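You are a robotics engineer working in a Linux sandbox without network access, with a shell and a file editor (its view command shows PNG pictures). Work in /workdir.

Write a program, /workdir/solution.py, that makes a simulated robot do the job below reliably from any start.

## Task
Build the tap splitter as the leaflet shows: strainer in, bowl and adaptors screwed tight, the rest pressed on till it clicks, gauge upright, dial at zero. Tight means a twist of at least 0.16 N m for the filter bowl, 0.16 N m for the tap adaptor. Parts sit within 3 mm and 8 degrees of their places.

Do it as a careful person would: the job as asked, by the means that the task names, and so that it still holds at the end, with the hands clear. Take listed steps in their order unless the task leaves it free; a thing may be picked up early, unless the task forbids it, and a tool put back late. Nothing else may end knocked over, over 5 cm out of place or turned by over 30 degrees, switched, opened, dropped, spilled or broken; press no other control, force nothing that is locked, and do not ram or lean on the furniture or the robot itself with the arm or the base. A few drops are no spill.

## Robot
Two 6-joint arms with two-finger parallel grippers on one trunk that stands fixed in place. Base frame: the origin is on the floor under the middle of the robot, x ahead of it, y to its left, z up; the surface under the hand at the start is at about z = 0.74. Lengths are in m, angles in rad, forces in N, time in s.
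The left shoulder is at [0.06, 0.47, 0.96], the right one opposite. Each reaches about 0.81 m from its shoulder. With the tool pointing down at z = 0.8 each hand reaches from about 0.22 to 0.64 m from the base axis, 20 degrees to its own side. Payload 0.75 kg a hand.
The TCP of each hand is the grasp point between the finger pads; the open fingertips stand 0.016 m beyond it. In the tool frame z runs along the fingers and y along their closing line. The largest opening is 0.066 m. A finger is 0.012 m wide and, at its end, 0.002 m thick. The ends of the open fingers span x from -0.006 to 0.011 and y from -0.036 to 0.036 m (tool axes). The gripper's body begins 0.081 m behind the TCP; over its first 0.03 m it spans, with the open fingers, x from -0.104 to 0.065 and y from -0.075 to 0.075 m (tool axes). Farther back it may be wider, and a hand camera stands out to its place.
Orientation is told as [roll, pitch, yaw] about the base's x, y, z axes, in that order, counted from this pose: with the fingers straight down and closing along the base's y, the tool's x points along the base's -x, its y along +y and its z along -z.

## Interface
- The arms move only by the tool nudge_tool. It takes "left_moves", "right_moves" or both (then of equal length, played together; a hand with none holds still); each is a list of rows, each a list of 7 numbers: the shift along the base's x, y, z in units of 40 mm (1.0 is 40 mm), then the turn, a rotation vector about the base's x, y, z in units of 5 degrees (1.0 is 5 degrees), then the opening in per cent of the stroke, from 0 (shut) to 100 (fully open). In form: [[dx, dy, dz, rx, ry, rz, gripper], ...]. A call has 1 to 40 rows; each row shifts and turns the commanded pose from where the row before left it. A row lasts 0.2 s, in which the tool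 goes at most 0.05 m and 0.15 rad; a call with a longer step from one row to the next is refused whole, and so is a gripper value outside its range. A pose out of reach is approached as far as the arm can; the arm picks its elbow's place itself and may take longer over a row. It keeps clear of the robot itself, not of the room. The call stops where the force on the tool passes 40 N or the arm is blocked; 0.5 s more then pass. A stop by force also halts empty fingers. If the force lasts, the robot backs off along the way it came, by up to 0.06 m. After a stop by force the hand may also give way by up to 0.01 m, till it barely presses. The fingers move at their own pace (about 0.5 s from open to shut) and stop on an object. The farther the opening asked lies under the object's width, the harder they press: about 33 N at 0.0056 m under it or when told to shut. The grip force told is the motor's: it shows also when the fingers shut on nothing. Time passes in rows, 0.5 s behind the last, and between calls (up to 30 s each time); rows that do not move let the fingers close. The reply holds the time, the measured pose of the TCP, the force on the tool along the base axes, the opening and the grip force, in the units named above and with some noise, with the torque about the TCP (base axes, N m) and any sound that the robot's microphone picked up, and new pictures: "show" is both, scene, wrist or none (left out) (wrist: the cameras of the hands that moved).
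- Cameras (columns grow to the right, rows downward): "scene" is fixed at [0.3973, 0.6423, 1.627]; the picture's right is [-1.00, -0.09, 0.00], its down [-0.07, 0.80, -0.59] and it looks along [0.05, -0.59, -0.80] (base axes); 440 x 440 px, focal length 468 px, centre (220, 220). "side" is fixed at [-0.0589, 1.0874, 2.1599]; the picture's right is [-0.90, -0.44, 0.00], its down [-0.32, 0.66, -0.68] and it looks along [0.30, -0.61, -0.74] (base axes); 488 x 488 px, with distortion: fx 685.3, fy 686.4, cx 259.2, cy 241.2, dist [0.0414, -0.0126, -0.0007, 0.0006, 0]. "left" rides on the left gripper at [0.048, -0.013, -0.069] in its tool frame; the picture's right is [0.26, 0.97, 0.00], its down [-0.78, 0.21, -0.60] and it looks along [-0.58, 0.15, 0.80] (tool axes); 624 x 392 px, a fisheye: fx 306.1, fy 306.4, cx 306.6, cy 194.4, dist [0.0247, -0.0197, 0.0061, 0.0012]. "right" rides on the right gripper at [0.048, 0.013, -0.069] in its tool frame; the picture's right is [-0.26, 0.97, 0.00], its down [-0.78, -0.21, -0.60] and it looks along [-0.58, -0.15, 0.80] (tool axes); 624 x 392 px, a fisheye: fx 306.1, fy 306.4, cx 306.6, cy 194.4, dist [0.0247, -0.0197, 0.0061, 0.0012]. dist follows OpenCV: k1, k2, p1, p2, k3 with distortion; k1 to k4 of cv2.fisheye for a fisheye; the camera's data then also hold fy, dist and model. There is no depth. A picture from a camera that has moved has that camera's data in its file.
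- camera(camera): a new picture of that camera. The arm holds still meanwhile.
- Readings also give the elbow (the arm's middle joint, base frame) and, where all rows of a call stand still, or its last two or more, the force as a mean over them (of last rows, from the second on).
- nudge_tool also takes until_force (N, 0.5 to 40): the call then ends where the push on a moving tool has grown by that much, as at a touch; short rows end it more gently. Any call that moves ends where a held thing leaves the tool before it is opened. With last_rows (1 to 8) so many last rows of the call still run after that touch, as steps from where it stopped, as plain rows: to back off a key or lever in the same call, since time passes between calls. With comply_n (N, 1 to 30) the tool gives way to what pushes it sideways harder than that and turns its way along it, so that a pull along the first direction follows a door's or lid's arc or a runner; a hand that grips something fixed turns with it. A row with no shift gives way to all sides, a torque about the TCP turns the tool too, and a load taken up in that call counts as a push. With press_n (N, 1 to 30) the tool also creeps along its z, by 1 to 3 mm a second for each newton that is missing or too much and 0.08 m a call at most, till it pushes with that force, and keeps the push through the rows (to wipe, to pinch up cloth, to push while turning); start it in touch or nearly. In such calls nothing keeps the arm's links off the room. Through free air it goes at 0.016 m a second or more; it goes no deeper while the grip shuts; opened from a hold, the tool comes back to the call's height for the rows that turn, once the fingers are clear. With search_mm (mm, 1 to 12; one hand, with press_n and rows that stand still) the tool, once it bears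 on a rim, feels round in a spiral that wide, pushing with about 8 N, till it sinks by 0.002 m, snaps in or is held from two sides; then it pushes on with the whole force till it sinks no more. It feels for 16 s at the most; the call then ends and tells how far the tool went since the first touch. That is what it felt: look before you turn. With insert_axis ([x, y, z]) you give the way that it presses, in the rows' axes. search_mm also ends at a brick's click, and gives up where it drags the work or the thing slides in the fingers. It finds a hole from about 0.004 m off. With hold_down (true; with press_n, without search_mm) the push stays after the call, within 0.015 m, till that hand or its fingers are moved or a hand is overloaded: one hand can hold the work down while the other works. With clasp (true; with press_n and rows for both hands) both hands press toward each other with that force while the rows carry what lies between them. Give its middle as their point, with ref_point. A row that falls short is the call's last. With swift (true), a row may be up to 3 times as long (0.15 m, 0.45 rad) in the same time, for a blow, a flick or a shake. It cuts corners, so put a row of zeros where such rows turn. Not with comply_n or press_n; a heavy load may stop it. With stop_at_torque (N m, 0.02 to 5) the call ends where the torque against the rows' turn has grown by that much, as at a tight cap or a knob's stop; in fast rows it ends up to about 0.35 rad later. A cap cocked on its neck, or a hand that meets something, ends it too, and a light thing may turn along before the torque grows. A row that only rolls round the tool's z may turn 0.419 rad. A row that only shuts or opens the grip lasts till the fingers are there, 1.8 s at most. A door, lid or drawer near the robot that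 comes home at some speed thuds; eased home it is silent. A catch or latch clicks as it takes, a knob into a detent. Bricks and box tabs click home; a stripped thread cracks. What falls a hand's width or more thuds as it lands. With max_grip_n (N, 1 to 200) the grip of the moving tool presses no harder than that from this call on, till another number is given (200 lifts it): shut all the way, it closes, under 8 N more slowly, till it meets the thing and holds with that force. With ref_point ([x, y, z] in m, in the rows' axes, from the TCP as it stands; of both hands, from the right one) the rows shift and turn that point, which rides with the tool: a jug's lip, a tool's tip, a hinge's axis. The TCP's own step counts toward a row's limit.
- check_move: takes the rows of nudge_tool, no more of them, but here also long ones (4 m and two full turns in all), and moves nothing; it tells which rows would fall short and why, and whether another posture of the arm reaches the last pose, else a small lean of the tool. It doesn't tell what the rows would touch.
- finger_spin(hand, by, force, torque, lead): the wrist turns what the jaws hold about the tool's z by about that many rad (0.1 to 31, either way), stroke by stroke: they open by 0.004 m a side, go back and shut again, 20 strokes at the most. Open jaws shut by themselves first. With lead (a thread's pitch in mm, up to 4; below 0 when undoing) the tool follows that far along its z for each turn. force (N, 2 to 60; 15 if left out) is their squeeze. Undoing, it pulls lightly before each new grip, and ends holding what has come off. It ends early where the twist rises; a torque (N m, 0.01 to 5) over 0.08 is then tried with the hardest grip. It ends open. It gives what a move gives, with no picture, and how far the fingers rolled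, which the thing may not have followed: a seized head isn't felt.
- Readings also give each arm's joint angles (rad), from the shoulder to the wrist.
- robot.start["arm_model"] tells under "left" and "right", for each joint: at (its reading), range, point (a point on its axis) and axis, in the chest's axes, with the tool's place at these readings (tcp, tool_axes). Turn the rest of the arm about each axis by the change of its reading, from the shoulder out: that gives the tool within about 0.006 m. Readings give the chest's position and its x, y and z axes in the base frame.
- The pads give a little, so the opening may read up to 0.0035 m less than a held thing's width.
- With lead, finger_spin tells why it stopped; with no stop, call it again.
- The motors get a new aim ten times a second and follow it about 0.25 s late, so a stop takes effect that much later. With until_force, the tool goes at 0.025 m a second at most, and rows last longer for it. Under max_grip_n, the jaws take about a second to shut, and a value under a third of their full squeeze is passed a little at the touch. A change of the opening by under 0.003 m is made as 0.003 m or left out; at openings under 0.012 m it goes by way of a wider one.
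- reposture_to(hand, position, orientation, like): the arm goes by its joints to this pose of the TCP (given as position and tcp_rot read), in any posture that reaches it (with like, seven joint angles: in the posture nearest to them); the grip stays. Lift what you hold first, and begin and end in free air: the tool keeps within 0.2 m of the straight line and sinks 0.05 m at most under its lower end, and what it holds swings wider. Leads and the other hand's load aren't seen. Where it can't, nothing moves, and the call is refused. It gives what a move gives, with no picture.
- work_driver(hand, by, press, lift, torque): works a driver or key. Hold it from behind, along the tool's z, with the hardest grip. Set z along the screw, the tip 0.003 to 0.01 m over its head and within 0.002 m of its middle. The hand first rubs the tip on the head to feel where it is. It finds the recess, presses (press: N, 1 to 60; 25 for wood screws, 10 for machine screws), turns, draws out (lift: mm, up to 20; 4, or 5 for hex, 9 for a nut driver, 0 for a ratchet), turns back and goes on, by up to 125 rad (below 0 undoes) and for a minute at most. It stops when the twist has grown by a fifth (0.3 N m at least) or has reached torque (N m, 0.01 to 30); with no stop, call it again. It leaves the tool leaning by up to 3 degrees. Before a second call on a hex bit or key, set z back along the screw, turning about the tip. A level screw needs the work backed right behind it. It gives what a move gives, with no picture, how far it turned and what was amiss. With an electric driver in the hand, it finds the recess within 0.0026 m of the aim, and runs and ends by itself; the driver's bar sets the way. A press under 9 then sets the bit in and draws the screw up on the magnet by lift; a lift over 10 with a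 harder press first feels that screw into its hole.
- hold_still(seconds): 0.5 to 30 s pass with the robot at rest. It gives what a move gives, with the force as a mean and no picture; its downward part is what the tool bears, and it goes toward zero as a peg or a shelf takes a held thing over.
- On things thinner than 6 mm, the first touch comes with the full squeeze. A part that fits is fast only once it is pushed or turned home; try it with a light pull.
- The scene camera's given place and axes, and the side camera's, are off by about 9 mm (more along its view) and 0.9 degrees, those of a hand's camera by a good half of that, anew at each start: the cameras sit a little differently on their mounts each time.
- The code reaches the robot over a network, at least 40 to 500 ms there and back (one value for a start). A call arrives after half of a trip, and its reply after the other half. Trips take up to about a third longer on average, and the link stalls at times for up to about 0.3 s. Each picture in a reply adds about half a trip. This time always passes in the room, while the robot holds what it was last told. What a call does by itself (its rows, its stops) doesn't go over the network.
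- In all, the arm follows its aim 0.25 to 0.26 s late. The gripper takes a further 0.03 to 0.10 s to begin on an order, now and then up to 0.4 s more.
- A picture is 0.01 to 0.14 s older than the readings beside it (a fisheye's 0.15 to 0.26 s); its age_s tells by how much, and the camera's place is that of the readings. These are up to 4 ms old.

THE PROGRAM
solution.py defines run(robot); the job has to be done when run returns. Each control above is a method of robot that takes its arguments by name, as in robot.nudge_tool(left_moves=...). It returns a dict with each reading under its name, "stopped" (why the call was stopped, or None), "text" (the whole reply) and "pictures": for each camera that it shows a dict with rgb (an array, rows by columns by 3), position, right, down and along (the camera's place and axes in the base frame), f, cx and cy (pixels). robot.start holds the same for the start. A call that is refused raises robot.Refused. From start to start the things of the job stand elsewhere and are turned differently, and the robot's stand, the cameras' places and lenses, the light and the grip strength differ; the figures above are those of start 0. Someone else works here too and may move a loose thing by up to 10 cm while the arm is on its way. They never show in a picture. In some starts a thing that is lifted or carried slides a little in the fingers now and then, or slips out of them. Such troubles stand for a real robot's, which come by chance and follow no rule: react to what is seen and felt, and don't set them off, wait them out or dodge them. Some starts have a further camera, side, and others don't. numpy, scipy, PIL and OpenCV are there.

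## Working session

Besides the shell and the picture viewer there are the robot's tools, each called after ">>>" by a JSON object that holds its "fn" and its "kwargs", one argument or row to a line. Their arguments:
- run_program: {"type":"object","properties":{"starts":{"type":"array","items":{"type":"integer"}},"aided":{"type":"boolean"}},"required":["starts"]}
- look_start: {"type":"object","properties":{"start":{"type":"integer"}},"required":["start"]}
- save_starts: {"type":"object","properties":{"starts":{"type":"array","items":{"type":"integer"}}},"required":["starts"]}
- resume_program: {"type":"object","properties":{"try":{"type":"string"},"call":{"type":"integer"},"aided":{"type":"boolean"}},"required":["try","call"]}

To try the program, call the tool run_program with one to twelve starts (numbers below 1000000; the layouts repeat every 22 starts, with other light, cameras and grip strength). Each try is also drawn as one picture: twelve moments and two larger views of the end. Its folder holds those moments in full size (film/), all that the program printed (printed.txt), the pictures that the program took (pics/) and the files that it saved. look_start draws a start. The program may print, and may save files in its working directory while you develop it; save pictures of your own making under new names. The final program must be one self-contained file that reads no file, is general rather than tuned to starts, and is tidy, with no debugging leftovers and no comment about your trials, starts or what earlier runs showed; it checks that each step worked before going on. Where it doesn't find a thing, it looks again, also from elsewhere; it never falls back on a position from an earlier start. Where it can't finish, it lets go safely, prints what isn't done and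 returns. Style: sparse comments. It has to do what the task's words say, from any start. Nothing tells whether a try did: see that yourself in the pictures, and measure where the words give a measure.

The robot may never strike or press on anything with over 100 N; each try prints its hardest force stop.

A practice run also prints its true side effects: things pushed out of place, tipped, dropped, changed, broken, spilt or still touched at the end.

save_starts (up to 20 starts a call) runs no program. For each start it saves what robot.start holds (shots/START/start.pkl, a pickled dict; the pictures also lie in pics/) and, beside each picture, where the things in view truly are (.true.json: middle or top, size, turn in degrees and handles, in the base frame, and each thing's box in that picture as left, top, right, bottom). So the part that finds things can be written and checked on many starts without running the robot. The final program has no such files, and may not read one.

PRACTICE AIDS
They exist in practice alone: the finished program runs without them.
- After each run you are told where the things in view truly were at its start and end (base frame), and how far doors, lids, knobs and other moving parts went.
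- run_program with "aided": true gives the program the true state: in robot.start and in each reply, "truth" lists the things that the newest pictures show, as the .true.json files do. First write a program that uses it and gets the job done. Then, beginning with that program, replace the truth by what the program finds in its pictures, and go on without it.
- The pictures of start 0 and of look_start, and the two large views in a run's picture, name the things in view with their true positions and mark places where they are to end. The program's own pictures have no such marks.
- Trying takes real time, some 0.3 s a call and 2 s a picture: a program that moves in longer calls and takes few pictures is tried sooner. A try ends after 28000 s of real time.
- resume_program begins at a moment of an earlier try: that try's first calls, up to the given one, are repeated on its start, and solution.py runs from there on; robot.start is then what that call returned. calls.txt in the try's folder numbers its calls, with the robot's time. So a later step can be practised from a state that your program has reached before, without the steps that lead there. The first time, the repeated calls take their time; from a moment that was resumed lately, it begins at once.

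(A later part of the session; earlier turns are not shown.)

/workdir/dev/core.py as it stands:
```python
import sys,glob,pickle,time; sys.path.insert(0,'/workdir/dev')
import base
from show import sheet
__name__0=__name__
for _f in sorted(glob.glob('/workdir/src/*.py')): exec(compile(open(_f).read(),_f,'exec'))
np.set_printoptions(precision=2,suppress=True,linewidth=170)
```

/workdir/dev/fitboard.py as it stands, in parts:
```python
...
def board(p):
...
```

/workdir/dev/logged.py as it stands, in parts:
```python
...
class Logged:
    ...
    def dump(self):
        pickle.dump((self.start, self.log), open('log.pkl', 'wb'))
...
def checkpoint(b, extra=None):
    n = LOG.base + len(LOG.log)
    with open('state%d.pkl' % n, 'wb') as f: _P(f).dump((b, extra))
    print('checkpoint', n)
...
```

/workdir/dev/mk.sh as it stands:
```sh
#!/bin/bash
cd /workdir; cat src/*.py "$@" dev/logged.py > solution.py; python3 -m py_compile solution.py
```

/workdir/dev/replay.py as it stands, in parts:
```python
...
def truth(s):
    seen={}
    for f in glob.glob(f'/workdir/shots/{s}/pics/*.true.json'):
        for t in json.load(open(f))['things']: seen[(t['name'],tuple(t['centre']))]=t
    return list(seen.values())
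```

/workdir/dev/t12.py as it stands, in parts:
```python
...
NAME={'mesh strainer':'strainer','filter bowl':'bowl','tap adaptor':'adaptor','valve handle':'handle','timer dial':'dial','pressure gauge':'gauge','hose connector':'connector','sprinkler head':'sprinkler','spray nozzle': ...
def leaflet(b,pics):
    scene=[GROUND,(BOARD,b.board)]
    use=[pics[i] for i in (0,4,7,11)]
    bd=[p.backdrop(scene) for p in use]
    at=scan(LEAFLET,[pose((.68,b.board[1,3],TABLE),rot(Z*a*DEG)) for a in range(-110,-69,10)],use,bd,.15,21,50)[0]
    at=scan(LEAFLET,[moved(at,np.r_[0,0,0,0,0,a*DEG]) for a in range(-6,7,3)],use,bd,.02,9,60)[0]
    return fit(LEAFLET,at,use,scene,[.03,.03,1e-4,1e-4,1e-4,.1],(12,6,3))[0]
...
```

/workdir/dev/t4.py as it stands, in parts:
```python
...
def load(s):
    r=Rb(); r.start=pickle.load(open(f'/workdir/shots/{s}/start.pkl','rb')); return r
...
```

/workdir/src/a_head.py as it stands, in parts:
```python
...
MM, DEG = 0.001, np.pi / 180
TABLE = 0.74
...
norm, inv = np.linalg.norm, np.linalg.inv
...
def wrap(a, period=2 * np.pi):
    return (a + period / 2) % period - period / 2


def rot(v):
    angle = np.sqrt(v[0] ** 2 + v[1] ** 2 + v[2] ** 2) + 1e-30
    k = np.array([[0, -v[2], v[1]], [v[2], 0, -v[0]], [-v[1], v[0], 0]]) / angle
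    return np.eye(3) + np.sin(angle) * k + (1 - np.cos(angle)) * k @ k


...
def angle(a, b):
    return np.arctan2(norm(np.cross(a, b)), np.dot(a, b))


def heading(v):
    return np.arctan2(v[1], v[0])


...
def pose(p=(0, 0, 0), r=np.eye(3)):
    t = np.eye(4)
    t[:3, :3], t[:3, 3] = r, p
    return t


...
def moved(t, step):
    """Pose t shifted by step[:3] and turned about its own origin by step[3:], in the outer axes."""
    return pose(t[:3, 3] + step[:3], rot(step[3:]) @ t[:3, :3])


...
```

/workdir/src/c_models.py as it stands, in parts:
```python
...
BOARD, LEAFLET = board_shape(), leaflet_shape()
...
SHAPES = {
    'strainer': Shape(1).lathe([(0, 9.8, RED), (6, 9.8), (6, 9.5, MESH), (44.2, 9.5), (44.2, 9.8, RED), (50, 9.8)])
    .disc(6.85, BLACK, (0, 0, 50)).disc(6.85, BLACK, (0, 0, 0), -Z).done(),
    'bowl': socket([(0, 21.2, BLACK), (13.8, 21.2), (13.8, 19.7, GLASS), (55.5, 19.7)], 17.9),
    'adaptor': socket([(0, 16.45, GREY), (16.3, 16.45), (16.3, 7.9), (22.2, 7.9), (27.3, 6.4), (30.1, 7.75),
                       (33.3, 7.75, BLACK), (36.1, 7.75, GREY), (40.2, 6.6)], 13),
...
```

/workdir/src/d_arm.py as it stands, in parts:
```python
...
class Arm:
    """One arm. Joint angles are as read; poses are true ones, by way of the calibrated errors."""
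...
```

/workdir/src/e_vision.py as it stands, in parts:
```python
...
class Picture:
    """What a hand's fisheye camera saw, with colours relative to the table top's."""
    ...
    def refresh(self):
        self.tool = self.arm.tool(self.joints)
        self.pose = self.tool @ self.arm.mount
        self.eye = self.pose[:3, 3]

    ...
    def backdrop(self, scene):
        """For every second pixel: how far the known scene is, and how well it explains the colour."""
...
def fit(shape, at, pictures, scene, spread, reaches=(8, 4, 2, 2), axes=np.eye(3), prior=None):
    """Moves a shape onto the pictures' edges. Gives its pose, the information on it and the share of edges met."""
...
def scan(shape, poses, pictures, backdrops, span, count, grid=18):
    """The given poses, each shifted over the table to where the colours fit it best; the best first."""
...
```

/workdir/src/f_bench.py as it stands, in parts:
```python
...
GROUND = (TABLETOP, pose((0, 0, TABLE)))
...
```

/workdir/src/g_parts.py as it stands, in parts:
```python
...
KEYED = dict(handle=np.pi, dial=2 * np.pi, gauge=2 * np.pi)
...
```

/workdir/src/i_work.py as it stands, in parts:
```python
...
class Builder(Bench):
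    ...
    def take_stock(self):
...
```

```bash
cd /workdir/dev && cat > t17.py <<'E'
from t12 import *
from t4 import load
L={}
for s in range(22):
    r=load(s); TB=GROUND
    Bs=[]
    for h in ('left','right'):
        a=Arm(r,h); p=Picture(r.start['pictures'][h],a)
        at,H,met=fit(p.fingers,p.tool,[p],[],[.008]*3+[.012]*3,(40,25,12,6,3,2),prior=p.tool)
        a.mount=inv(at)@p.pose; p.refresh(); b=[p.backdrop([TB])]
        c=scan(BOARD,[pose((.5,0,TABLE),rot(Z*y*DEG)) for y in range(-110,-69,10)],[p],b,.14,15,30)
        c=scan(BOARD,[moved(c[0],np.r_[0,0,0,0,0,y*DEG]) for y in range(-6,7,3)],[p],b,.016,9,40)
        B,H,m2=fit(BOARD,c[0],[p],[TB],[.03]*3+[.06]*3,(16,10,6,3,2))
        Bs.append((m2,B))
    T=truth(s)+[t for t in (truth(s+22) if s+22<40 else []) ]
    things={}
    for t in T: things[(t['name'],round(t['centre'][0],2),round(t['centre'][1],2))]=t
    T=list(things.values())
    print(s,[(round(float(m),2),B[:2,3].round(3).tolist(),round(heading(B[:3,0])/DEG)) for m,B in Bs],len([t for t in T if t['name'] in NAME]),[(t['centre'][:2],t['yaw']) for t in T if t['name']=='leaflet'])
    for t in T:
        if t['name'] in NAME:
            x,y,z=t['centre']; d=np.hypot(x-.06,abs(y)-.47)
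            if d>.66 : print('     ',t['name'],t['centre'],t['yaw'],t['tilt'],round(d,3))
    L[s]=(Bs,T)
pickle.dump(L,open('layouts.pkl','wb'))
print({k:v for k,v in r.start['arm_model']['left'].items() if k=='range'})
E
python3 t17.py
```

```text
0 [(0.74, [0.518, 0.036], -87), (0.71, [0.494, 0.004], -90)] 13 []
1 [(0.72, [0.516, 0.043], -91), (0.73, [0.506, 0.016], -91)] 13 []
2 [(0.72, [0.499, 0.085], -88), (0.7, [0.524, 0.058], -90)] 15 []
      valve handle [0.785, 0.483, 0.75] -23.0 0 0.725
      valve handle [0.624, 0.024, 0.75] 75.0 0 0.719
      valve handle [0.784, 0.484, 0.75] -23.0 0 0.724
3 [(0.7, [0.523, 0.086], -86), (0.81, [0.509, 0.073], -89)] 13 [([0.725, 0.066], -96.0)]
      valve handle [0.786, 0.481, 0.75] -4.0 0 0.726
      valve handle [0.711, 0.354, 0.75] -178.0 0 0.661
4 [(0.76, [0.504, 0.051], -89), (0.79, [0.515, 0.078], -89)] 13 [([0.77, 0.196], -93.0)]
      hose connector [0.788, -0.368, 0.754] 17.0 93 0.735
5 [(0.73, [0.497, -0.039], -92), (0.72, [0.514, -0.036], -93)] 14 [([0.742, -0.092], -103.0)]
      valve handle [0.739, 0.332, 0.75] 85.0 0 0.693
6 [(0.78, [0.529, 0.017], -88), (0.73, [0.528, 0.033], -89)] 13 []
7 [(0.76, [0.49, 0.062], -89), (0.74, [0.525, 0.049], -90)] 13 []
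      pressure gauge [0.752, 0.352, 0.755] 174.0 0 0.702
      sprinkler head [0.712, -0.266, 0.764] -104.0 0 0.683
8 [(0.78, [0.5, 0.053], -91), (0.76, [0.523, 0.063], -89)] 13 []
      valve handle [0.719, 0.397, 0.75] -138.0 0 0.663
      hose connector [0.694, -0.281, 0.754] 154.0 93 0.662
9 [(0.67, [0.498, -0.004], -91), (0.68, [0.493, -0.015], -93)] 13 []
      tap adaptor [0.766, -0.343, 0.754] 118.0 112 0.717
10 [(0.74, [0.537, 0.086], -88), (0.7, [0.517, 0.064], -92)] 13 []
      valve handle [0.756, 0.313, 0.75] 78.0 0 0.713
11 [(0.74, [0.496, -0.098], -89), (0.72, [0.516, -0.107], -93)] 13 []
      valve handle [0.647, 0.127, 0.75] -70.0 0 0.68
      spray nozzle [0.775, -0.412, 0.753] 7.0 95 0.717
12 [(0.78, [0.509, 0.017], -92), (0.73, [0.513, 0.004], -94)] 13 []
13 [(0.74, [0.523, -0.117], -89), (0.76, [0.507, -0.127], -90)] 13 []
      valve handle [0.622, -0.07, 0.75] -65.0 0 0.69
14 [(0.72, [0.506, 0.064], -89), (0.73, [0.518, 0.064], -91)] 14 []
      tap adaptor [0.756, -0.289, 0.754] -37.0 112 0.719
      valve handle [0.733, 0.542, 0.75] -100.0 0 0.677
      pressure gauge [0.716, 0.344, 0.755] -104.0 0 0.668
      pressure gauge [0.715, 0.344, 0.755] -104.0 0 0.667
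15 [(0.7, [0.52, -0.001], -86), (0.75, [0.505, -0.047], -94)] 13 []
      valve handle [0.734, 0.421, 0.75] 140.0 0 0.676
16 [(0.75, [0.523, -0.134], -89), (0.77, [0.513, -0.103], -90)] 13 []
17 [(0.74, [0.514, -0.123], -89), (0.72, [0.531, -0.134], -90)] 13 [([0.783, -0.119], -83.0)]
18 [(0.74, [0.525, -0.009], -92), (0.7, [0.515, -0.053], -93)] 13 []
      valve handle [0.635, 0.144, 0.75] -31.0 0 0.661
      sprinkler head [0.727, -0.435, 0.764] 135.0 0 0.668
19 [(0.8, [0.508, -0.082], -89), (0.78, [0.504, -0.079], -93)] 13 []
      valve handle [0.736, 0.468, 0.75] 61.0 0 0.676
      valve handle [0.647, 0.114, 0.75] -74.0 0 0.687
      hose connector [0.76, -0.438, 0.754] 27.0 93 0.701
20 [(0.69, [0.516, 0.033], -90), (0.7, [0.506, 0.012], -92)] 13 [([0.746, 0.031], -82.0)]
21 [(0.68, [0.504, 0.036], -91), (0.78, [0.499, 0.022], -92)] 13 []
      valve handle [0.717, 0.355, 0.75] 56.0 0 0.667
      sprinkler head [0.759, -0.353, 0.764] -78.0 0 0.709
{'range': [[-3.05433, 3.05433], [-1.81514, 1.22173], [0.0, 0.0], [0.03491, 3.10669], [-3.05433, 3.05433], [-1.8326, 2.19911], [-3.05433, 3.05433]]}
```

```bash
cd /workdir && cat > dev/x6.py <<'E'
def run(robot):
    b = Builder(robot)
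    b.take_stock()
    checkpoint(b)
    print(len(b.parts), len(b.sightings), sorted((round(float(p.score), 2), p.kind) for p in b.parts)[:3])
E
dev/mk.sh dev/xlib.py dev/x6.py
```

```text
(no output)
```

>>> {"fn": "run_program", "kwargs": {
  "starts": [2,3,4,5,7,9,10,11,13,14,19,21]
}}

```text
start 2: the program ran to its end; ended at 86 s after 36 calls; force stops 0; side effects: none; picture: runs/021_start2/film.png
truly, at the start (base frame, m): mesh strainer middle [0.433, 0.454, 0.765], turned 138.0 degrees; filter bowl middle [0.538, 0.445, 0.762], turned 71.0 degrees; tap adaptor middle [0.415, -0.194, 0.754], turned -12.0 degrees; tap adaptor middle [0.666, -0.268, 0.754], turned -3.0 degrees; tap adaptor middle [0.675, -0.362, 0.754], turned -167.0 degrees; valve handle middle [0.785, 0.483, 0.75], turned -23.0 degrees; valve handle middle [0.656, 0.26, 0.75], turned 110.0 degrees; valve handle middle [0.624, 0.024, 0.75], turned 75.0 degrees; timer dial middle [0.511, 0.363, 0.749], turned 143.0 degrees; pressure gauge middle [0.633, 0.401, 0.755], turned 158.0 degrees; hose connector middle [0.515, -0.155, 0.754], turned -124.0 degrees; sprinkler head middle [0.542, -0.235, 0.764], turned -101.0 degrees; spray nozzle middle [0.404, -0.376, 0.753], turned -116.0 degrees
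truly, at the end (base frame, m): mesh strainer middle [0.433, 0.454, 0.765], turned 138.0 degrees; filter bowl middle [0.538, 0.445, 0.762], turned 71.0 degrees; tap adaptor middle [0.415, -0.194, 0.754], turned -12.0 degrees; tap adaptor middle [0.666, -0.268, 0.754], turned -3.0 degrees; tap adaptor middle [0.675, -0.362, 0.754], turned -167.0 degrees; valve handle middle [0.785, 0.483, 0.75], turned -23.0 degrees; valve handle middle [0.656, 0.26, 0.75], turned 110.0 degrees; valve handle middle [0.624, 0.024, 0.75], turned 75.0 degrees; timer dial middle [0.511, 0.363, 0.749], turned 143.0 degrees; pressure gauge middle [0.633, 0.401, 0.755], turned 158.0 degrees; hose connector middle [0.515, -0.155, 0.754], turned -124.0 degrees; sprinkler head middle [0.542, -0.235, 0.764], turned -101.0 degrees; spray nozzle middle [0.404, -0.376, 0.753], turned -116.0 degrees
checkpoint 36
13 17 [(0.35, 'strainer'), (0.54, 'handle'), (0.58, 'dial')]
cpu 25

start 3: the program ran to its end; ended at 78 s after 36 calls; force stops 0; side effects: none; picture: runs/021_start3/film.png
truly, at the start (base frame, m): mesh strainer middle [0.351, 0.297, 0.765], turned 65.0 degrees; filter bowl middle [0.48, 0.441, 0.762], turned -141.0 degrees; tap adaptor middle [0.346, -0.222, 0.754], turned -112.0 degrees; tap adaptor middle [0.408, -0.291, 0.754], turned -150.0 degrees; tap adaptor middle [0.533, -0.446, 0.754], turned 8.0 degrees; valve handle middle [0.657, 0.394, 0.75], turned 10.0 degrees; valve handle middle [0.786, 0.481, 0.75], turned -4.0 degrees; valve handle middle [0.711, 0.354, 0.75], turned -178.0 degrees; timer dial middle [0.493, 0.33, 0.749], turned -82.0 degrees; pressure gauge middle [0.562, 0.45, 0.755], turned 68.0 degrees; hose connector middle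 [0.531, -0.208, 0.754], turned 35.0 degrees; sprinkler head middle [0.626, -0.255, 0.764], turned -69.0 degrees; spray nozzle middle [0.55, -0.372, 0.753], turned -64.0 degrees; leaflet middle [0.725, 0.066, 0.873], turned -96.0 degrees
truly, at the end (base frame, m): mesh strainer middle [0.351, 0.297, 0.765], turned 65.0 degrees; filter bowl middle [0.48, 0.441, 0.762], turned -141.0 degrees; tap adaptor middle [0.346, -0.222, 0.754], turned -112.0 degrees; tap adaptor middle [0.408, -0.291, 0.754], turned -150.0 degrees; tap adaptor middle [0.533, -0.446, 0.754], turned 8.0 degrees; valve handle middle [0.657, 0.394, 0.75], turned 10.0 degrees; valve handle middle [0.786, 0.481, 0.75], turned -4.0 degrees; valve handle middle [0.711, 0.354, 0.75], turned -178.0 degrees; timer dial middle [0.493, 0.33, 0.749], turned -82.0 degrees; pressure gauge middle [0.562, 0.45, 0.755], turned 68.0 degrees; hose connector middle [0.531, -0.208, 0.754], turned 35.0 degrees; sprinkler head middle [0.626, -0.255, 0.764], turned -69.0 degrees; spray nozzle middle [0.55, -0.372, 0.753], turned -64.0 degrees
checkpoint 36
13 17 [(0.39, 'strainer'), (0.56, 'dial'), (0.56, 'handle')]
cpu 25

start 4: the program ran to its end; ended at 88 s after 36 calls; force stops 0; side effects: none; picture: runs/021_start4/film.png
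truly, at the start (base frame, m): mesh strainer middle [0.386, 0.291, 0.765], turned -43.0 degrees; filter bowl middle [0.459, 0.33, 0.762], turned 79.0 degrees; tap adaptor middle [0.395, -0.203, 0.754], turned 119.0 degrees; tap adaptor middle [0.546, -0.244, 0.76], turned -64.0 degrees; tap adaptor middle [0.418, -0.305, 0.754], turned -86.0 degrees; valve handle middle [0.633, 0.605, 0.75], turned -118.0 degrees; valve handle middle [0.615, 0.221, 0.75], turned -81.0 degrees; valve handle middle [0.425, 0.534, 0.75], turned 82.0 degrees; timer dial middle [0.572, 0.355, 0.749], turned 74.0 degrees; pressure gauge middle [0.549, 0.506, 0.755], turned -131.0 degrees; hose connector middle [0.788, -0.368, 0.754], turned 17.0 degrees; sprinkler head middle [0.659, -0.272, 0.764], turned 4.0 degrees; spray nozzle middle [0.554, -0.318, 0.754], turned 155.0 degrees; leaflet middle [0.77, 0.196, 0.873], turned -93.0 degrees
truly, at the end (base frame, m): mesh strainer middle [0.386, 0.291, 0.765], turned -43.0 degrees; filter bowl middle [0.459, 0.33, 0.762], turned 79.0 degrees; tap adaptor middle [0.395, -0.203, 0.754], turned 119.0 degrees; tap adaptor middle [0.546, -0.244, 0.76], turned -64.0 degrees; tap adaptor middle [0.418, -0.305, 0.754], turned -86.0 degrees; valve handle middle [0.633, 0.605, 0.75], turned -118.0 degrees; valve handle middle [0.615, 0.221, 0.75], turned -81.0 degrees; valve handle middle [0.425, 0.534, 0.75], turned 82.0 degrees; timer dial middle [0.572, 0.355, 0.749], turned 74.0 degrees; pressure gauge middle [0.549, 0.506, 0.755], turned -131.0 degrees; hose connector middle [0.788, -0.368, 0.754], turned 17.0 degrees; sprinkler head middle [0.659, -0.272, 0.764], turned 4.0 degrees; spray nozzle middle [0.554, -0.318, 0.754], turned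 155.0 degrees
checkpoint 36
13 17 [(0.43, 'strainer'), (0.51, 'handle'), (0.52, 'connector')]
cpu 25

start 5: the program ran to its end; ended at 75 s after 36 calls; force stops 0; side effects: none; picture: runs/021_start5/film.png
truly, at the start (base frame, m): mesh strainer middle [0.537, 0.207, 0.765], turned -50.0 degrees; filter bowl middle [0.521, 0.347, 0.762], turned -68.0 degrees; tap adaptor middle [0.481, -0.275, 0.754], turned 171.0 degrees; tap adaptor middle [0.563, -0.358, 0.754], turned 14.0 degrees; tap adaptor middle [0.322, -0.358, 0.754], turned 35.0 degrees; valve handle middle [0.74, 0.332, 0.75], turned 85.0 degrees; valve handle middle [0.329, 0.254, 0.75], turned 101.0 degrees; valve handle middle [0.394, 0.14, 0.75], turned -149.0 degrees; timer dial middle [0.596, 0.235, 0.749], turned 24.0 degrees; pressure gauge middle [0.519, 0.433, 0.755], turned 30.0 degrees; hose connector middle [0.493, -0.385, 0.754], turned 67.0 degrees; sprinkler head middle [0.651, -0.38, 0.764], turned 98.0 degrees; spray nozzle middle [0.374, -0.26, 0.754], turned -128.0 degrees; leaflet middle [0.742, -0.092, 0.873], turned -103.0 degrees
truly, at the end (base frame, m): mesh strainer middle [0.537, 0.207, 0.765], turned -50.0 degrees; filter bowl middle [0.521, 0.347, 0.762], turned -68.0 degrees; tap adaptor middle [0.481, -0.275, 0.754], turned 171.0 degrees; tap adaptor middle [0.563, -0.358, 0.754], turned 14.0 degrees; tap adaptor middle [0.322, -0.358, 0.754], turned 35.0 degrees; valve handle middle [0.74, 0.332, 0.75], turned 85.0 degrees; valve handle middle [0.329, 0.254, 0.75], turned 101.0 degrees; valve handle middle [0.394, 0.14, 0.75], turned -149.0 degrees; timer dial middle [0.596, 0.235, 0.749], turned 24.0 degrees; pressure gauge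 middle [0.519, 0.433, 0.755], turned 30.0 degrees; hose connector middle [0.493, -0.385, 0.754], turned 67.0 degrees; sprinkler head middle [0.651, -0.38, 0.764], turned 98.0 degrees; spray nozzle middle [0.374, -0.26, 0.754], turned -128.0 degrees; spare tape roll middle [0.515, 0.795, 0.764], turned -90.0 degrees
checkpoint 36
13 16 [(0.41, 'strainer'), (0.52, 'handle'), (0.56, 'handle')]
cpu 25

start 7: the program ran to its end; ended at 86 s after 36 calls; force stops 0; side effects: none; picture: runs/021_start7/film.png
truly, at the start (base frame, m): mesh strainer middle [0.286, 0.249, 0.765], turned -91.0 degrees; filter bowl middle [0.629, 0.432, 0.762], turned -87.0 degrees; tap adaptor middle [0.378, -0.092, 0.754], turned -13.0 degrees; tap adaptor middle [0.618, -0.193, 0.754], turned -98.0 degrees; tap adaptor middle [0.454, -0.286, 0.754], turned -51.0 degrees; valve handle middle [0.658, 0.276, 0.75], turned 165.0 degrees; valve handle middle [0.554, 0.491, 0.75], turned 116.0 degrees; valve handle middle [0.631, 0.344, 0.75], turned 40.0 degrees; timer dial middle [0.491, 0.386, 0.749], turned 9.0 degrees; pressure gauge middle [0.752, 0.352, 0.755], turned 174.0 degrees; hose connector middle [0.281, -0.189, 0.754], turned 128.0 degrees; sprinkler head middle [0.712, -0.266, 0.764], turned -104.0 degrees; spray nozzle middle [0.601, -0.419, 0.754], turned 165.0 degrees
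truly, at the end (base frame, m): mesh strainer middle [0.286, 0.249, 0.765], turned -91.0 degrees; filter bowl middle [0.629, 0.432, 0.762], turned -87.0 degrees; tap adaptor middle [0.378, -0.092, 0.754], turned -13.0 degrees; tap adaptor middle [0.618, -0.193, 0.754], turned -98.0 degrees; tap adaptor middle [0.454, -0.286, 0.754], turned -51.0 degrees; valve handle middle [0.658, 0.276, 0.75], turned 165.0 degrees; valve handle middle [0.554, 0.491, 0.75], turned 116.0 degrees; valve handle middle [0.631, 0.344, 0.75], turned 40.0 degrees; timer dial middle [0.491, 0.386, 0.749], turned 9.0 degrees; pressure gauge middle [0.752, 0.352, 0.755], turned 174.0 degrees; hose connector middle [0.281, -0.189, 0.754], turned 128.0 degrees; sprinkler head middle [0.712, -0.266, 0.764], turned -104.0 degrees; spray nozzle middle [0.601, -0.419, 0.754], turned 165.0 degrees
checkpoint 36
13 17 [(0.4, 'strainer'), (0.56, 'nozzle'), (0.59, 'connector')]
cpu 26

start 9: the program ran to its end; ended at 84 s after 36 calls; force stops 0; side effects: none; picture: runs/021_start9/film.png
truly, at the start (base frame, m): mesh strainer middle [0.512, 0.257, 0.765], turned 77.0 degrees; filter bowl middle [0.423, 0.407, 0.762], turned 137.0 degrees; tap adaptor middle [0.427, -0.282, 0.754], turned -8.0 degrees; tap adaptor middle [0.511, -0.326, 0.754], turned -107.0 degrees; tap adaptor middle [0.766, -0.344, 0.754], turned 118.0 degrees; valve handle middle [0.626, 0.234, 0.75], turned 88.0 degrees; valve handle middle [0.672, 0.359, 0.75], turned -136.0 degrees; valve handle middle [0.422, 0.192, 0.75], turned 86.0 degrees; timer dial middle [0.499, 0.197, 0.749], turned -95.0 degrees; pressure gauge middle [0.543, 0.333, 0.755], turned -13.0 degrees; hose connector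 middle [0.539, -0.456, 0.754], turned -176.0 degrees; sprinkler head middle [0.397, -0.368, 0.764], turned 27.0 degrees; spray nozzle middle [0.623, -0.288, 0.754], turned -163.0 degrees
truly, at the end (base frame, m): mesh strainer middle [0.512, 0.257, 0.765], turned 77.0 degrees; filter bowl middle [0.423, 0.407, 0.762], turned 137.0 degrees; tap adaptor middle [0.427, -0.282, 0.754], turned -8.0 degrees; tap adaptor middle [0.511, -0.326, 0.754], turned -107.0 degrees; tap adaptor middle [0.766, -0.344, 0.754], turned 118.0 degrees; valve handle middle [0.626, 0.234, 0.75], turned 88.0 degrees; valve handle middle [0.672, 0.359, 0.75], turned -136.0 degrees; valve handle middle [0.422, 0.192, 0.75], turned 86.0 degrees; timer dial middle [0.499, 0.197, 0.749], turned -95.0 degrees; pressure gauge middle [0.543, 0.333, 0.755], turned -13.0 degrees; hose connector middle [0.539, -0.456, 0.754], turned -176.0 degrees; sprinkler head middle [0.397, -0.368, 0.764], turned 27.0 degrees; spray nozzle middle [0.623, -0.288, 0.754], turned -163.0 degrees; spare tape roll middle [0.515, 0.795, 0.764], turned -90.0 degrees
checkpoint 36
13 17 [(0.37, 'strainer'), (0.5, 'connector'), (0.54, 'dial')]
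cpu 24

start 10: the program ran to its end; ended at 82 s after 36 calls; force stops 0; side effects: none; picture: runs/021_start10/film.png
truly, at the start (base frame, m): mesh strainer middle [0.371, 0.326, 0.765], turned 91.0 degrees; filter bowl middle [0.336, 0.397, 0.762], turned -111.0 degrees; tap adaptor middle [0.337, -0.17, 0.754], turned 171.0 degrees; tap adaptor middle [0.562, -0.313, 0.754], turned -56.0 degrees; tap adaptor middle [0.71, -0.359, 0.754], turned -149.0 degrees; valve handle middle [0.354, 0.277, 0.75], turned 144.0 degrees; valve handle middle [0.756, 0.313, 0.75], turned 78.0 degrees; valve handle middle [0.441, 0.534, 0.75], turned -90.0 degrees; timer dial middle [0.69, 0.4, 0.749], turned 148.0 degrees; pressure gauge middle [0.704, 0.517, 0.755], turned 35.0 degrees; hose connector middle [0.634, -0.257, 0.754], turned -132.0 degrees; sprinkler head middle [0.43, -0.336, 0.764], turned -167.0 degrees; spray nozzle middle [0.433, -0.444, 0.754], turned -88.0 degrees
truly, at the end (base frame, m): mesh strainer middle [0.371, 0.326, 0.765], turned 91.0 degrees; filter bowl middle [0.336, 0.397, 0.762], turned -111.0 degrees; tap adaptor middle [0.337, -0.17, 0.754], turned 171.0 degrees; tap adaptor middle [0.562, -0.313, 0.754], turned -56.0 degrees; tap adaptor middle [0.71, -0.359, 0.754], turned -149.0 degrees; valve handle middle [0.354, 0.277, 0.75], turned 144.0 degrees; valve handle middle [0.756, 0.313, 0.75], turned 78.0 degrees; valve handle middle [0.441, 0.534, 0.75], turned -90.0 degrees; timer dial middle [0.69, 0.4, 0.749], turned 148.0 degrees; pressure gauge middle [0.704, 0.517, 0.755], turned 35.0 degrees; hose connector middle [0.634, -0.257, 0.754], turned -132.0 degrees; sprinkler head middle [0.43, -0.336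, 0.764], turned -167.0 degrees; spray nozzle middle [0.433, -0.444, 0.754], turned -88.0 degrees
checkpoint 36
13 17 [(0.38, 'strainer'), (0.52, 'handle'), (0.55, 'adaptor')]
cpu 25

start 11: the program ran to its end; ended at 90 s after 36 calls; force stops 0; side effects: none; picture: runs/021_start11/film.png
truly, at the start (base frame, m): mesh strainer middle [0.574, 0.266, 0.765], turned -30.0 degrees; filter bowl middle [0.534, 0.394, 0.762], turned -164.0 degrees; tap adaptor middle [0.341, -0.195, 0.754], turned 125.0 degrees; tap adaptor middle [0.416, -0.402, 0.754], turned 171.0 degrees; tap adaptor middle [0.51, -0.435, 0.754], turned 96.0 degrees; valve handle middle [0.647, 0.127, 0.75], turned -70.0 degrees; valve handle middle [0.648, 0.301, 0.75], turned -123.0 degrees; valve handle middle [0.613, -0.115, 0.75], turned -99.0 degrees; timer dial middle [0.544, 0.166, 0.749], turned -80.0 degrees; pressure gauge middle [0.449, 0.152, 0.755], turned -35.0 degrees; hose connector middle [0.62, -0.253, 0.754], turned -110.0 degrees; sprinkler head middle [0.58, -0.466, 0.764], turned 78.0 degrees; spray nozzle middle [0.775, -0.412, 0.753], turned 7.0 degrees
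truly, at the end (base frame, m): mesh strainer middle [0.574, 0.266, 0.765], turned -30.0 degrees; filter bowl middle [0.534, 0.394, 0.762], turned -164.0 degrees; tap adaptor middle [0.341, -0.195, 0.754], turned 125.0 degrees; tap adaptor middle [0.416, -0.402, 0.754], turned 171.0 degrees; tap adaptor middle [0.51, -0.435, 0.754], turned 96.0 degrees; valve handle middle [0.647, 0.127, 0.75], turned -70.0 degrees; valve handle middle [0.648, 0.301, 0.75], turned -123.0 degrees; valve handle middle [0.613, -0.115, 0.75], turned -99.0 degrees; timer dial middle [0.544, 0.166, 0.749], turned -80.0 degrees; pressure gauge middle [0.449, 0.152, 0.755], turned -35.0 degrees; hose connector middle [0.62, -0.253, 0.754], turned -110.0 degrees; sprinkler head middle [0.58, -0.466, 0.764], turned 78.0 degrees; spray nozzle middle [0.775, -0.412, 0.753], turned 7.0 degrees; spare tape roll middle [0.515, 0.745, 0.764], turned -90.0 degrees
checkpoint 36
13 17 [(0.35, 'strainer'), (0.54, 'handle'), (0.55, 'nozzle')]
cpu 24

start 13: the program ran to its end; ended at 75 s after 36 calls; force stops 0; side effects: none; picture: runs/021_start13/film.png
truly, at the start (base frame, m): mesh strainer middle [0.329, 0.107, 0.765], turned 165.0 degrees; filter bowl middle [0.411, 0.237, 0.762], turned 128.0 degrees; tap adaptor middle [0.529, -0.399, 0.754], turned 152.0 degrees; tap adaptor middle [0.498, -0.504, 0.754], turned -9.0 degrees; tap adaptor middle [0.477, -0.376, 0.754], turned 4.0 degrees; valve handle middle [0.661, 0.355, 0.75], turned -137.0 degrees; valve handle middle [0.622, -0.07, 0.75], turned -65.0 degrees; valve handle middle [0.65, 0.27, 0.75], turned -164.0 degrees; timer dial middle [0.484, 0.138, 0.749], turned -81.0 degrees; pressure gauge middle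 [0.556, 0.32, 0.755], turned 51.0 degrees; hose connector middle [0.333, -0.321, 0.754], turned 96.0 degrees; sprinkler head middle [0.318, -0.216, 0.764], turned 173.0 degrees; spray nozzle middle [0.544, -0.585, 0.753], turned -2.0 degrees
truly, at the end (base frame, m): mesh strainer middle [0.329, 0.107, 0.765], turned 165.0 degrees; filter bowl middle [0.411, 0.237, 0.762], turned 128.0 degrees; tap adaptor middle [0.529, -0.399, 0.754], turned 152.0 degrees; tap adaptor middle [0.498, -0.504, 0.754], turned -9.0 degrees; tap adaptor middle [0.477, -0.376, 0.754], turned 4.0 degrees; valve handle middle [0.661, 0.355, 0.75], turned -137.0 degrees; valve handle middle [0.622, -0.07, 0.75], turned -65.0 degrees; valve handle middle [0.65, 0.27, 0.75], turned -164.0 degrees; timer dial middle [0.484, 0.138, 0.749], turned -81.0 degrees; pressure gauge middle [0.556, 0.32, 0.755], turned 51.0 degrees; hose connector middle [0.333, -0.321, 0.754], turned 96.0 degrees; sprinkler head middle [0.318, -0.216, 0.764], turned 173.0 degrees; spray nozzle middle [0.544, -0.585, 0.753], turned -2.0 degrees; spare tape roll middle [0.515, 0.695, 0.764], turned -90.0 degrees
checkpoint 36
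13 17 [(0.45, 'strainer'), (0.52, 'handle'), (0.55, 'connector')]
cpu 23

start 14: the program ran to its end; ended at 74 s after 36 calls; force stops 0; side effects: none; picture: runs/021_start14/film.png
truly, at the start (base frame, m): mesh strainer middle [0.322, 0.341, 0.765], turned 119.0 degrees; filter bowl middle [0.403, 0.45, 0.762], turned 3.0 degrees; tap adaptor middle [0.467, -0.268, 0.754], turned -158.0 degrees; tap adaptor middle [0.577, -0.248, 0.754], turned 67.0 degrees; tap adaptor middle [0.756, -0.289, 0.754], turned -37.0 degrees; valve handle middle [0.734, 0.542, 0.75], turned -100.0 degrees; valve handle middle [0.588, 0.429, 0.75], turned -133.0 degrees; valve handle middle [0.69, 0.483, 0.75], turned -91.0 degrees; timer dial middle [0.542, 0.328, 0.749], turned -39.0 degrees; pressure gauge middle [0.716, 0.344, 0.755], turned -104.0 degrees; hose connector middle [0.309, -0.288, 0.754], turned 124.0 degrees; sprinkler head middle [0.522, -0.149, 0.764], turned 47.0 degrees; spray nozzle middle [0.535, -0.43, 0.754], turned 108.0 degrees
truly, at the end (base frame, m): mesh strainer middle [0.322, 0.341, 0.765], turned 119.0 degrees; filter bowl middle [0.403, 0.45, 0.762], turned 3.0 degrees; tap adaptor middle [0.467, -0.268, 0.754], turned -158.0 degrees; tap adaptor middle [0.577, -0.248, 0.754], turned 67.0 degrees; tap adaptor middle [0.756, -0.289, 0.754], turned -37.0 degrees; valve handle middle [0.734, 0.542, 0.75], turned -100.0 degrees; valve handle middle [0.588, 0.429, 0.75], turned -133.0 degrees; valve handle middle [0.69, 0.483, 0.75], turned -91.0 degrees; timer dial middle [0.542, 0.328, 0.749], turned -39.0 degrees; pressure gauge middle [0.716, 0.344, 0.755], turned -104.0 degrees; hose connector middle [0.309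, -0.288, 0.754], turned 124.0 degrees; sprinkler head middle [0.522, -0.149, 0.764], turned 47.0 degrees; spray nozzle middle [0.535, -0.43, 0.754], turned 108.0 degrees
checkpoint 36
13 17 [(0.35, 'strainer'), (0.54, 'connector'), (0.54, 'dial')]
cpu 25

start 19: the program ran to its end; ended at 83 s after 36 calls; force stops 0; side effects: none; picture: runs/021_start19/film.png
truly, at the start (base frame, m): mesh strainer middle [0.48, 0.174, 0.765], turned -84.0 degrees; filter bowl middle [0.355, 0.171, 0.762], turned 10.0 degrees; tap adaptor middle [0.416, -0.364, 0.754], turned 33.0 degrees; tap adaptor middle [0.545, -0.408, 0.754], turned -127.0 degrees; tap adaptor middle [0.386, -0.465, 0.754], turned -43.0 degrees; valve handle middle [0.736, 0.468, 0.75], turned 61.0 degrees; valve handle middle [0.689, 0.333, 0.75], turned -177.0 degrees; valve handle middle [0.647, 0.114, 0.75], turned -74.0 degrees; timer dial middle [0.61, 0.184, 0.749], turned -17.0 degrees; pressure gauge middle [0.518, 0.276, 0.755], turned -171.0 degrees; hose connector middle [0.76, -0.438, 0.754], turned 27.0 degrees; sprinkler head middle [0.62, -0.503, 0.764], turned -96.0 degrees; spray nozzle middle [0.616, -0.298, 0.754], turned 68.0 degrees
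truly, at the end (base frame, m): mesh strainer middle [0.48, 0.174, 0.765], turned -84.0 degrees; filter bowl middle [0.355, 0.171, 0.762], turned 10.0 degrees; tap adaptor middle [0.416, -0.364, 0.754], turned 33.0 degrees; tap adaptor middle [0.545, -0.408, 0.754], turned -127.0 degrees; tap adaptor middle [0.386, -0.465, 0.754], turned -43.0 degrees; valve handle middle [0.736, 0.468, 0.75], turned 61.0 degrees; valve handle middle [0.689, 0.333, 0.75], turned -177.0 degrees; valve handle middle [0.647, 0.114, 0.75], turned -74.0 degrees; timer dial middle [0.61, 0.184, 0.749], turned -17.0 degrees; pressure gauge middle [0.518, 0.276, 0.755], turned -171.0 degrees; hose connector middle [0.76, -0.438, 0.754], turned 27.0 degrees; sprinkler head middle [0.62, -0.503, 0.764], turned -96.0 degrees; spray nozzle middle [0.616, -0.298, 0.754], turned 68.0 degrees; spare tape roll middle [0.515, 0.745, 0.764], turned -90.0 degrees
checkpoint 36
13 17 [(0.34, 'strainer'), (0.5, 'connector'), (0.54, 'handle')]
cpu 25

start 21: the program ran to its end; ended at 78 s after 36 calls; force stops 0; side effects: none; picture: runs/021_start21/film.png
truly, at the start (base frame, m): mesh strainer middle [0.358, 0.238, 0.765], turned 96.0 degrees; filter bowl middle [0.347, 0.348, 0.762], turned 174.0 degrees; tap adaptor middle [0.422, -0.228, 0.754], turned -61.0 degrees; tap adaptor middle [0.596, -0.41, 0.754], turned 150.0 degrees; tap adaptor middle [0.467, -0.399, 0.754], turned 27.0 degrees; valve handle middle [0.648, 0.375, 0.75], turned -177.0 degrees; valve handle middle [0.717, 0.355, 0.75], turned 56.0 degrees; valve handle middle [0.555, 0.391, 0.75], turned 179.0 degrees; timer dial middle [0.528, 0.242, 0.749], turned -128.0 degrees; pressure gauge middle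 [0.485, 0.473, 0.755], turned -21.0 degrees; hose connector middle [0.344, -0.481, 0.754], turned 83.0 degrees; sprinkler head middle [0.759, -0.353, 0.764], turned -78.0 degrees; spray nozzle middle [0.599, -0.293, 0.754], turned -152.0 degrees
truly, at the end (base frame, m): mesh strainer middle [0.358, 0.238, 0.765], turned 96.0 degrees; filter bowl middle [0.347, 0.348, 0.762], turned 174.0 degrees; tap adaptor middle [0.422, -0.228, 0.754], turned -61.0 degrees; tap adaptor middle [0.596, -0.41, 0.754], turned 150.0 degrees; tap adaptor middle [0.467, -0.399, 0.754], turned 27.0 degrees; valve handle middle [0.648, 0.375, 0.75], turned -177.0 degrees; valve handle middle [0.717, 0.355, 0.75], turned 56.0 degrees; valve handle middle [0.555, 0.391, 0.75], turned 179.0 degrees; timer dial middle [0.528, 0.242, 0.749], turned -128.0 degrees; pressure gauge middle [0.485, 0.473, 0.755], turned -21.0 degrees; hose connector middle [0.344, -0.481, 0.754], turned 83.0 degrees; sprinkler head middle [0.759, -0.353, 0.764], turned -78.0 degrees; spray nozzle middle [0.599, -0.293, 0.754], turned -152.0 degrees
checkpoint 36
12 17 [(0.36, 'strainer'), (0.56, 'handle'), (0.58, 'dial')]
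cpu 25
```

```bash
cd /workdir; ls runs | tail -13
```

```text
020_start0
021_start10
021_start11
021_start13
021_start14
021_start19
021_start2
021_start21
021_start3
021_start4
021_start5
021_start7
021_start9
```

```bash
cd /workdir/dev && cat >> replay.py <<'E'
NAME={'mesh strainer':'strainer','filter bowl':'bowl','tap adaptor':'adaptor','valve handle':'handle','timer dial':'dial','pressure gauge':'gauge','hose connector':'connector','sprinkler head':'sprinkler','spray nozzle':'nozzle'}
import core
class _U(pickle.Unpickler):
    def persistent_load(self,k):
        return None if k=='robot' else getattr(core,k[2:]) if k[0]=='c' or k[2:].isupper() else SHAPES[k[2:]]
def state(run,n=36): return _U(open(f'/workdir/runs/{run}/state{n}.pkl','rb')).load()[0]
def f6(v): return (v*[1e3,1e3,1e3,57.3,57.3,57.3]).round(1)
E
cat > t18.py <<'E'
from replay import *
for s in (2,3,4,5,7,9,10,11,13,14,19,21):
    b=state(f'021_start{s}'); T=[t for t in truth(s) if t['name'] in NAME]; D=[]; bad=[]
    for t in T:
        c=[p for p in b.parts if p.kind==NAME[t['name']] and norm(p.middle-t['centre'])<.03]
        if not c: bad.append(('MISSING',t['name'],t['centre'])); continue
        p=c[0]; D.append((p.middle-t['centre'])*1e3)
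        tilt=angle(p.pose[:3,2],Z)/DEG
        if abs(tilt-t['tilt'])>6: bad.append((p.kind,round(tilt),t['tilt']))
        if p.kind in KEYED and abs(wrap(heading(p.pose[:3,0])-t['yaw']*DEG,KEYED[p.kind]))>4*DEG: bad.append((p.kind,'yaw',round(heading(p.pose[:3,0])/DEG),t['yaw']))
    D=np.array(D); print(s,D.mean(0),abs(D-D.mean(0)).max(0),b.board[:2,3]*1e3,round(heading(b.board[:3,0])/DEG,1),(b.leaflet[:2,3]*1e3).round(),bad)
E
python3 t18.py
```

```text
2 [ 0.97  4.81 -0.92] [5.72 1.83 1.23] [511.38  74.69] -89.6 [702.  77.] []
3 [-0.62 -1.38 -0.9 ] [1.66 1.04 0.86] [509.45  68.54] -90.2 [629.  74.] []
4 [-6.84  4.81 -0.76] [4.35 3.46 1.11] [503.42  74.81] -89.6 [667. 206.] []
5 [-3.46  0.79 -0.79] [2.14 1.93 1.08] [506.6  -29.16] -89.9 [646. -71.] [('gauge', 'yaw', -163, 30.0)]
7 [ 0.73  9.76 -0.8 ] [7.21 4.45 1.32] [511.37  79.81] -89.1 [695.  27.] [('gauge', 'yaw', 152, 174.0)]
9 [ 0.85 -8.31 -0.96] [6.5  3.01 1.65] [510.45 -37.88] -90.8 [714. -79.] [('gauge', 'yaw', -9, -13.0)]
10 [-5.13 -2.51 -0.92] [2.3  1.43 1.42] [504.73  67.51] -90.2 [649.  24.] [('gauge', 'yaw', 41, 35.0)]
11 [-1.62  8.77 -0.83] [5.17 3.53 0.64] [508.67 -71.77] -89.3 [712. -21.] []
13 [-0.61 -2.98 -0.67] [1.78 2.23 1.88] [ 509.   -133.09] -90.2 [704. -81.] []
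14 [-3.01  3.27 -0.88] [3.35 1.92 1.1 ] [507.57  73.22] -89.7 [679.  29.] [('gauge', 'yaw', -109, -104.0)]
19 [-2.21 -2.2  -0.97] [1.44 1.4  1.25] [508.1  -82.19] -90.1 [ 711. -126.] [('gauge', 'yaw', -176, -171.0)]
21 [ 2.65 -7.62 -1.18] [6.4 2.4 0.8] [512.15  12.68] -90.6 [672.  18.] [('MISSING', 'hose connector', [0.344, -0.481, 0.754])]
```

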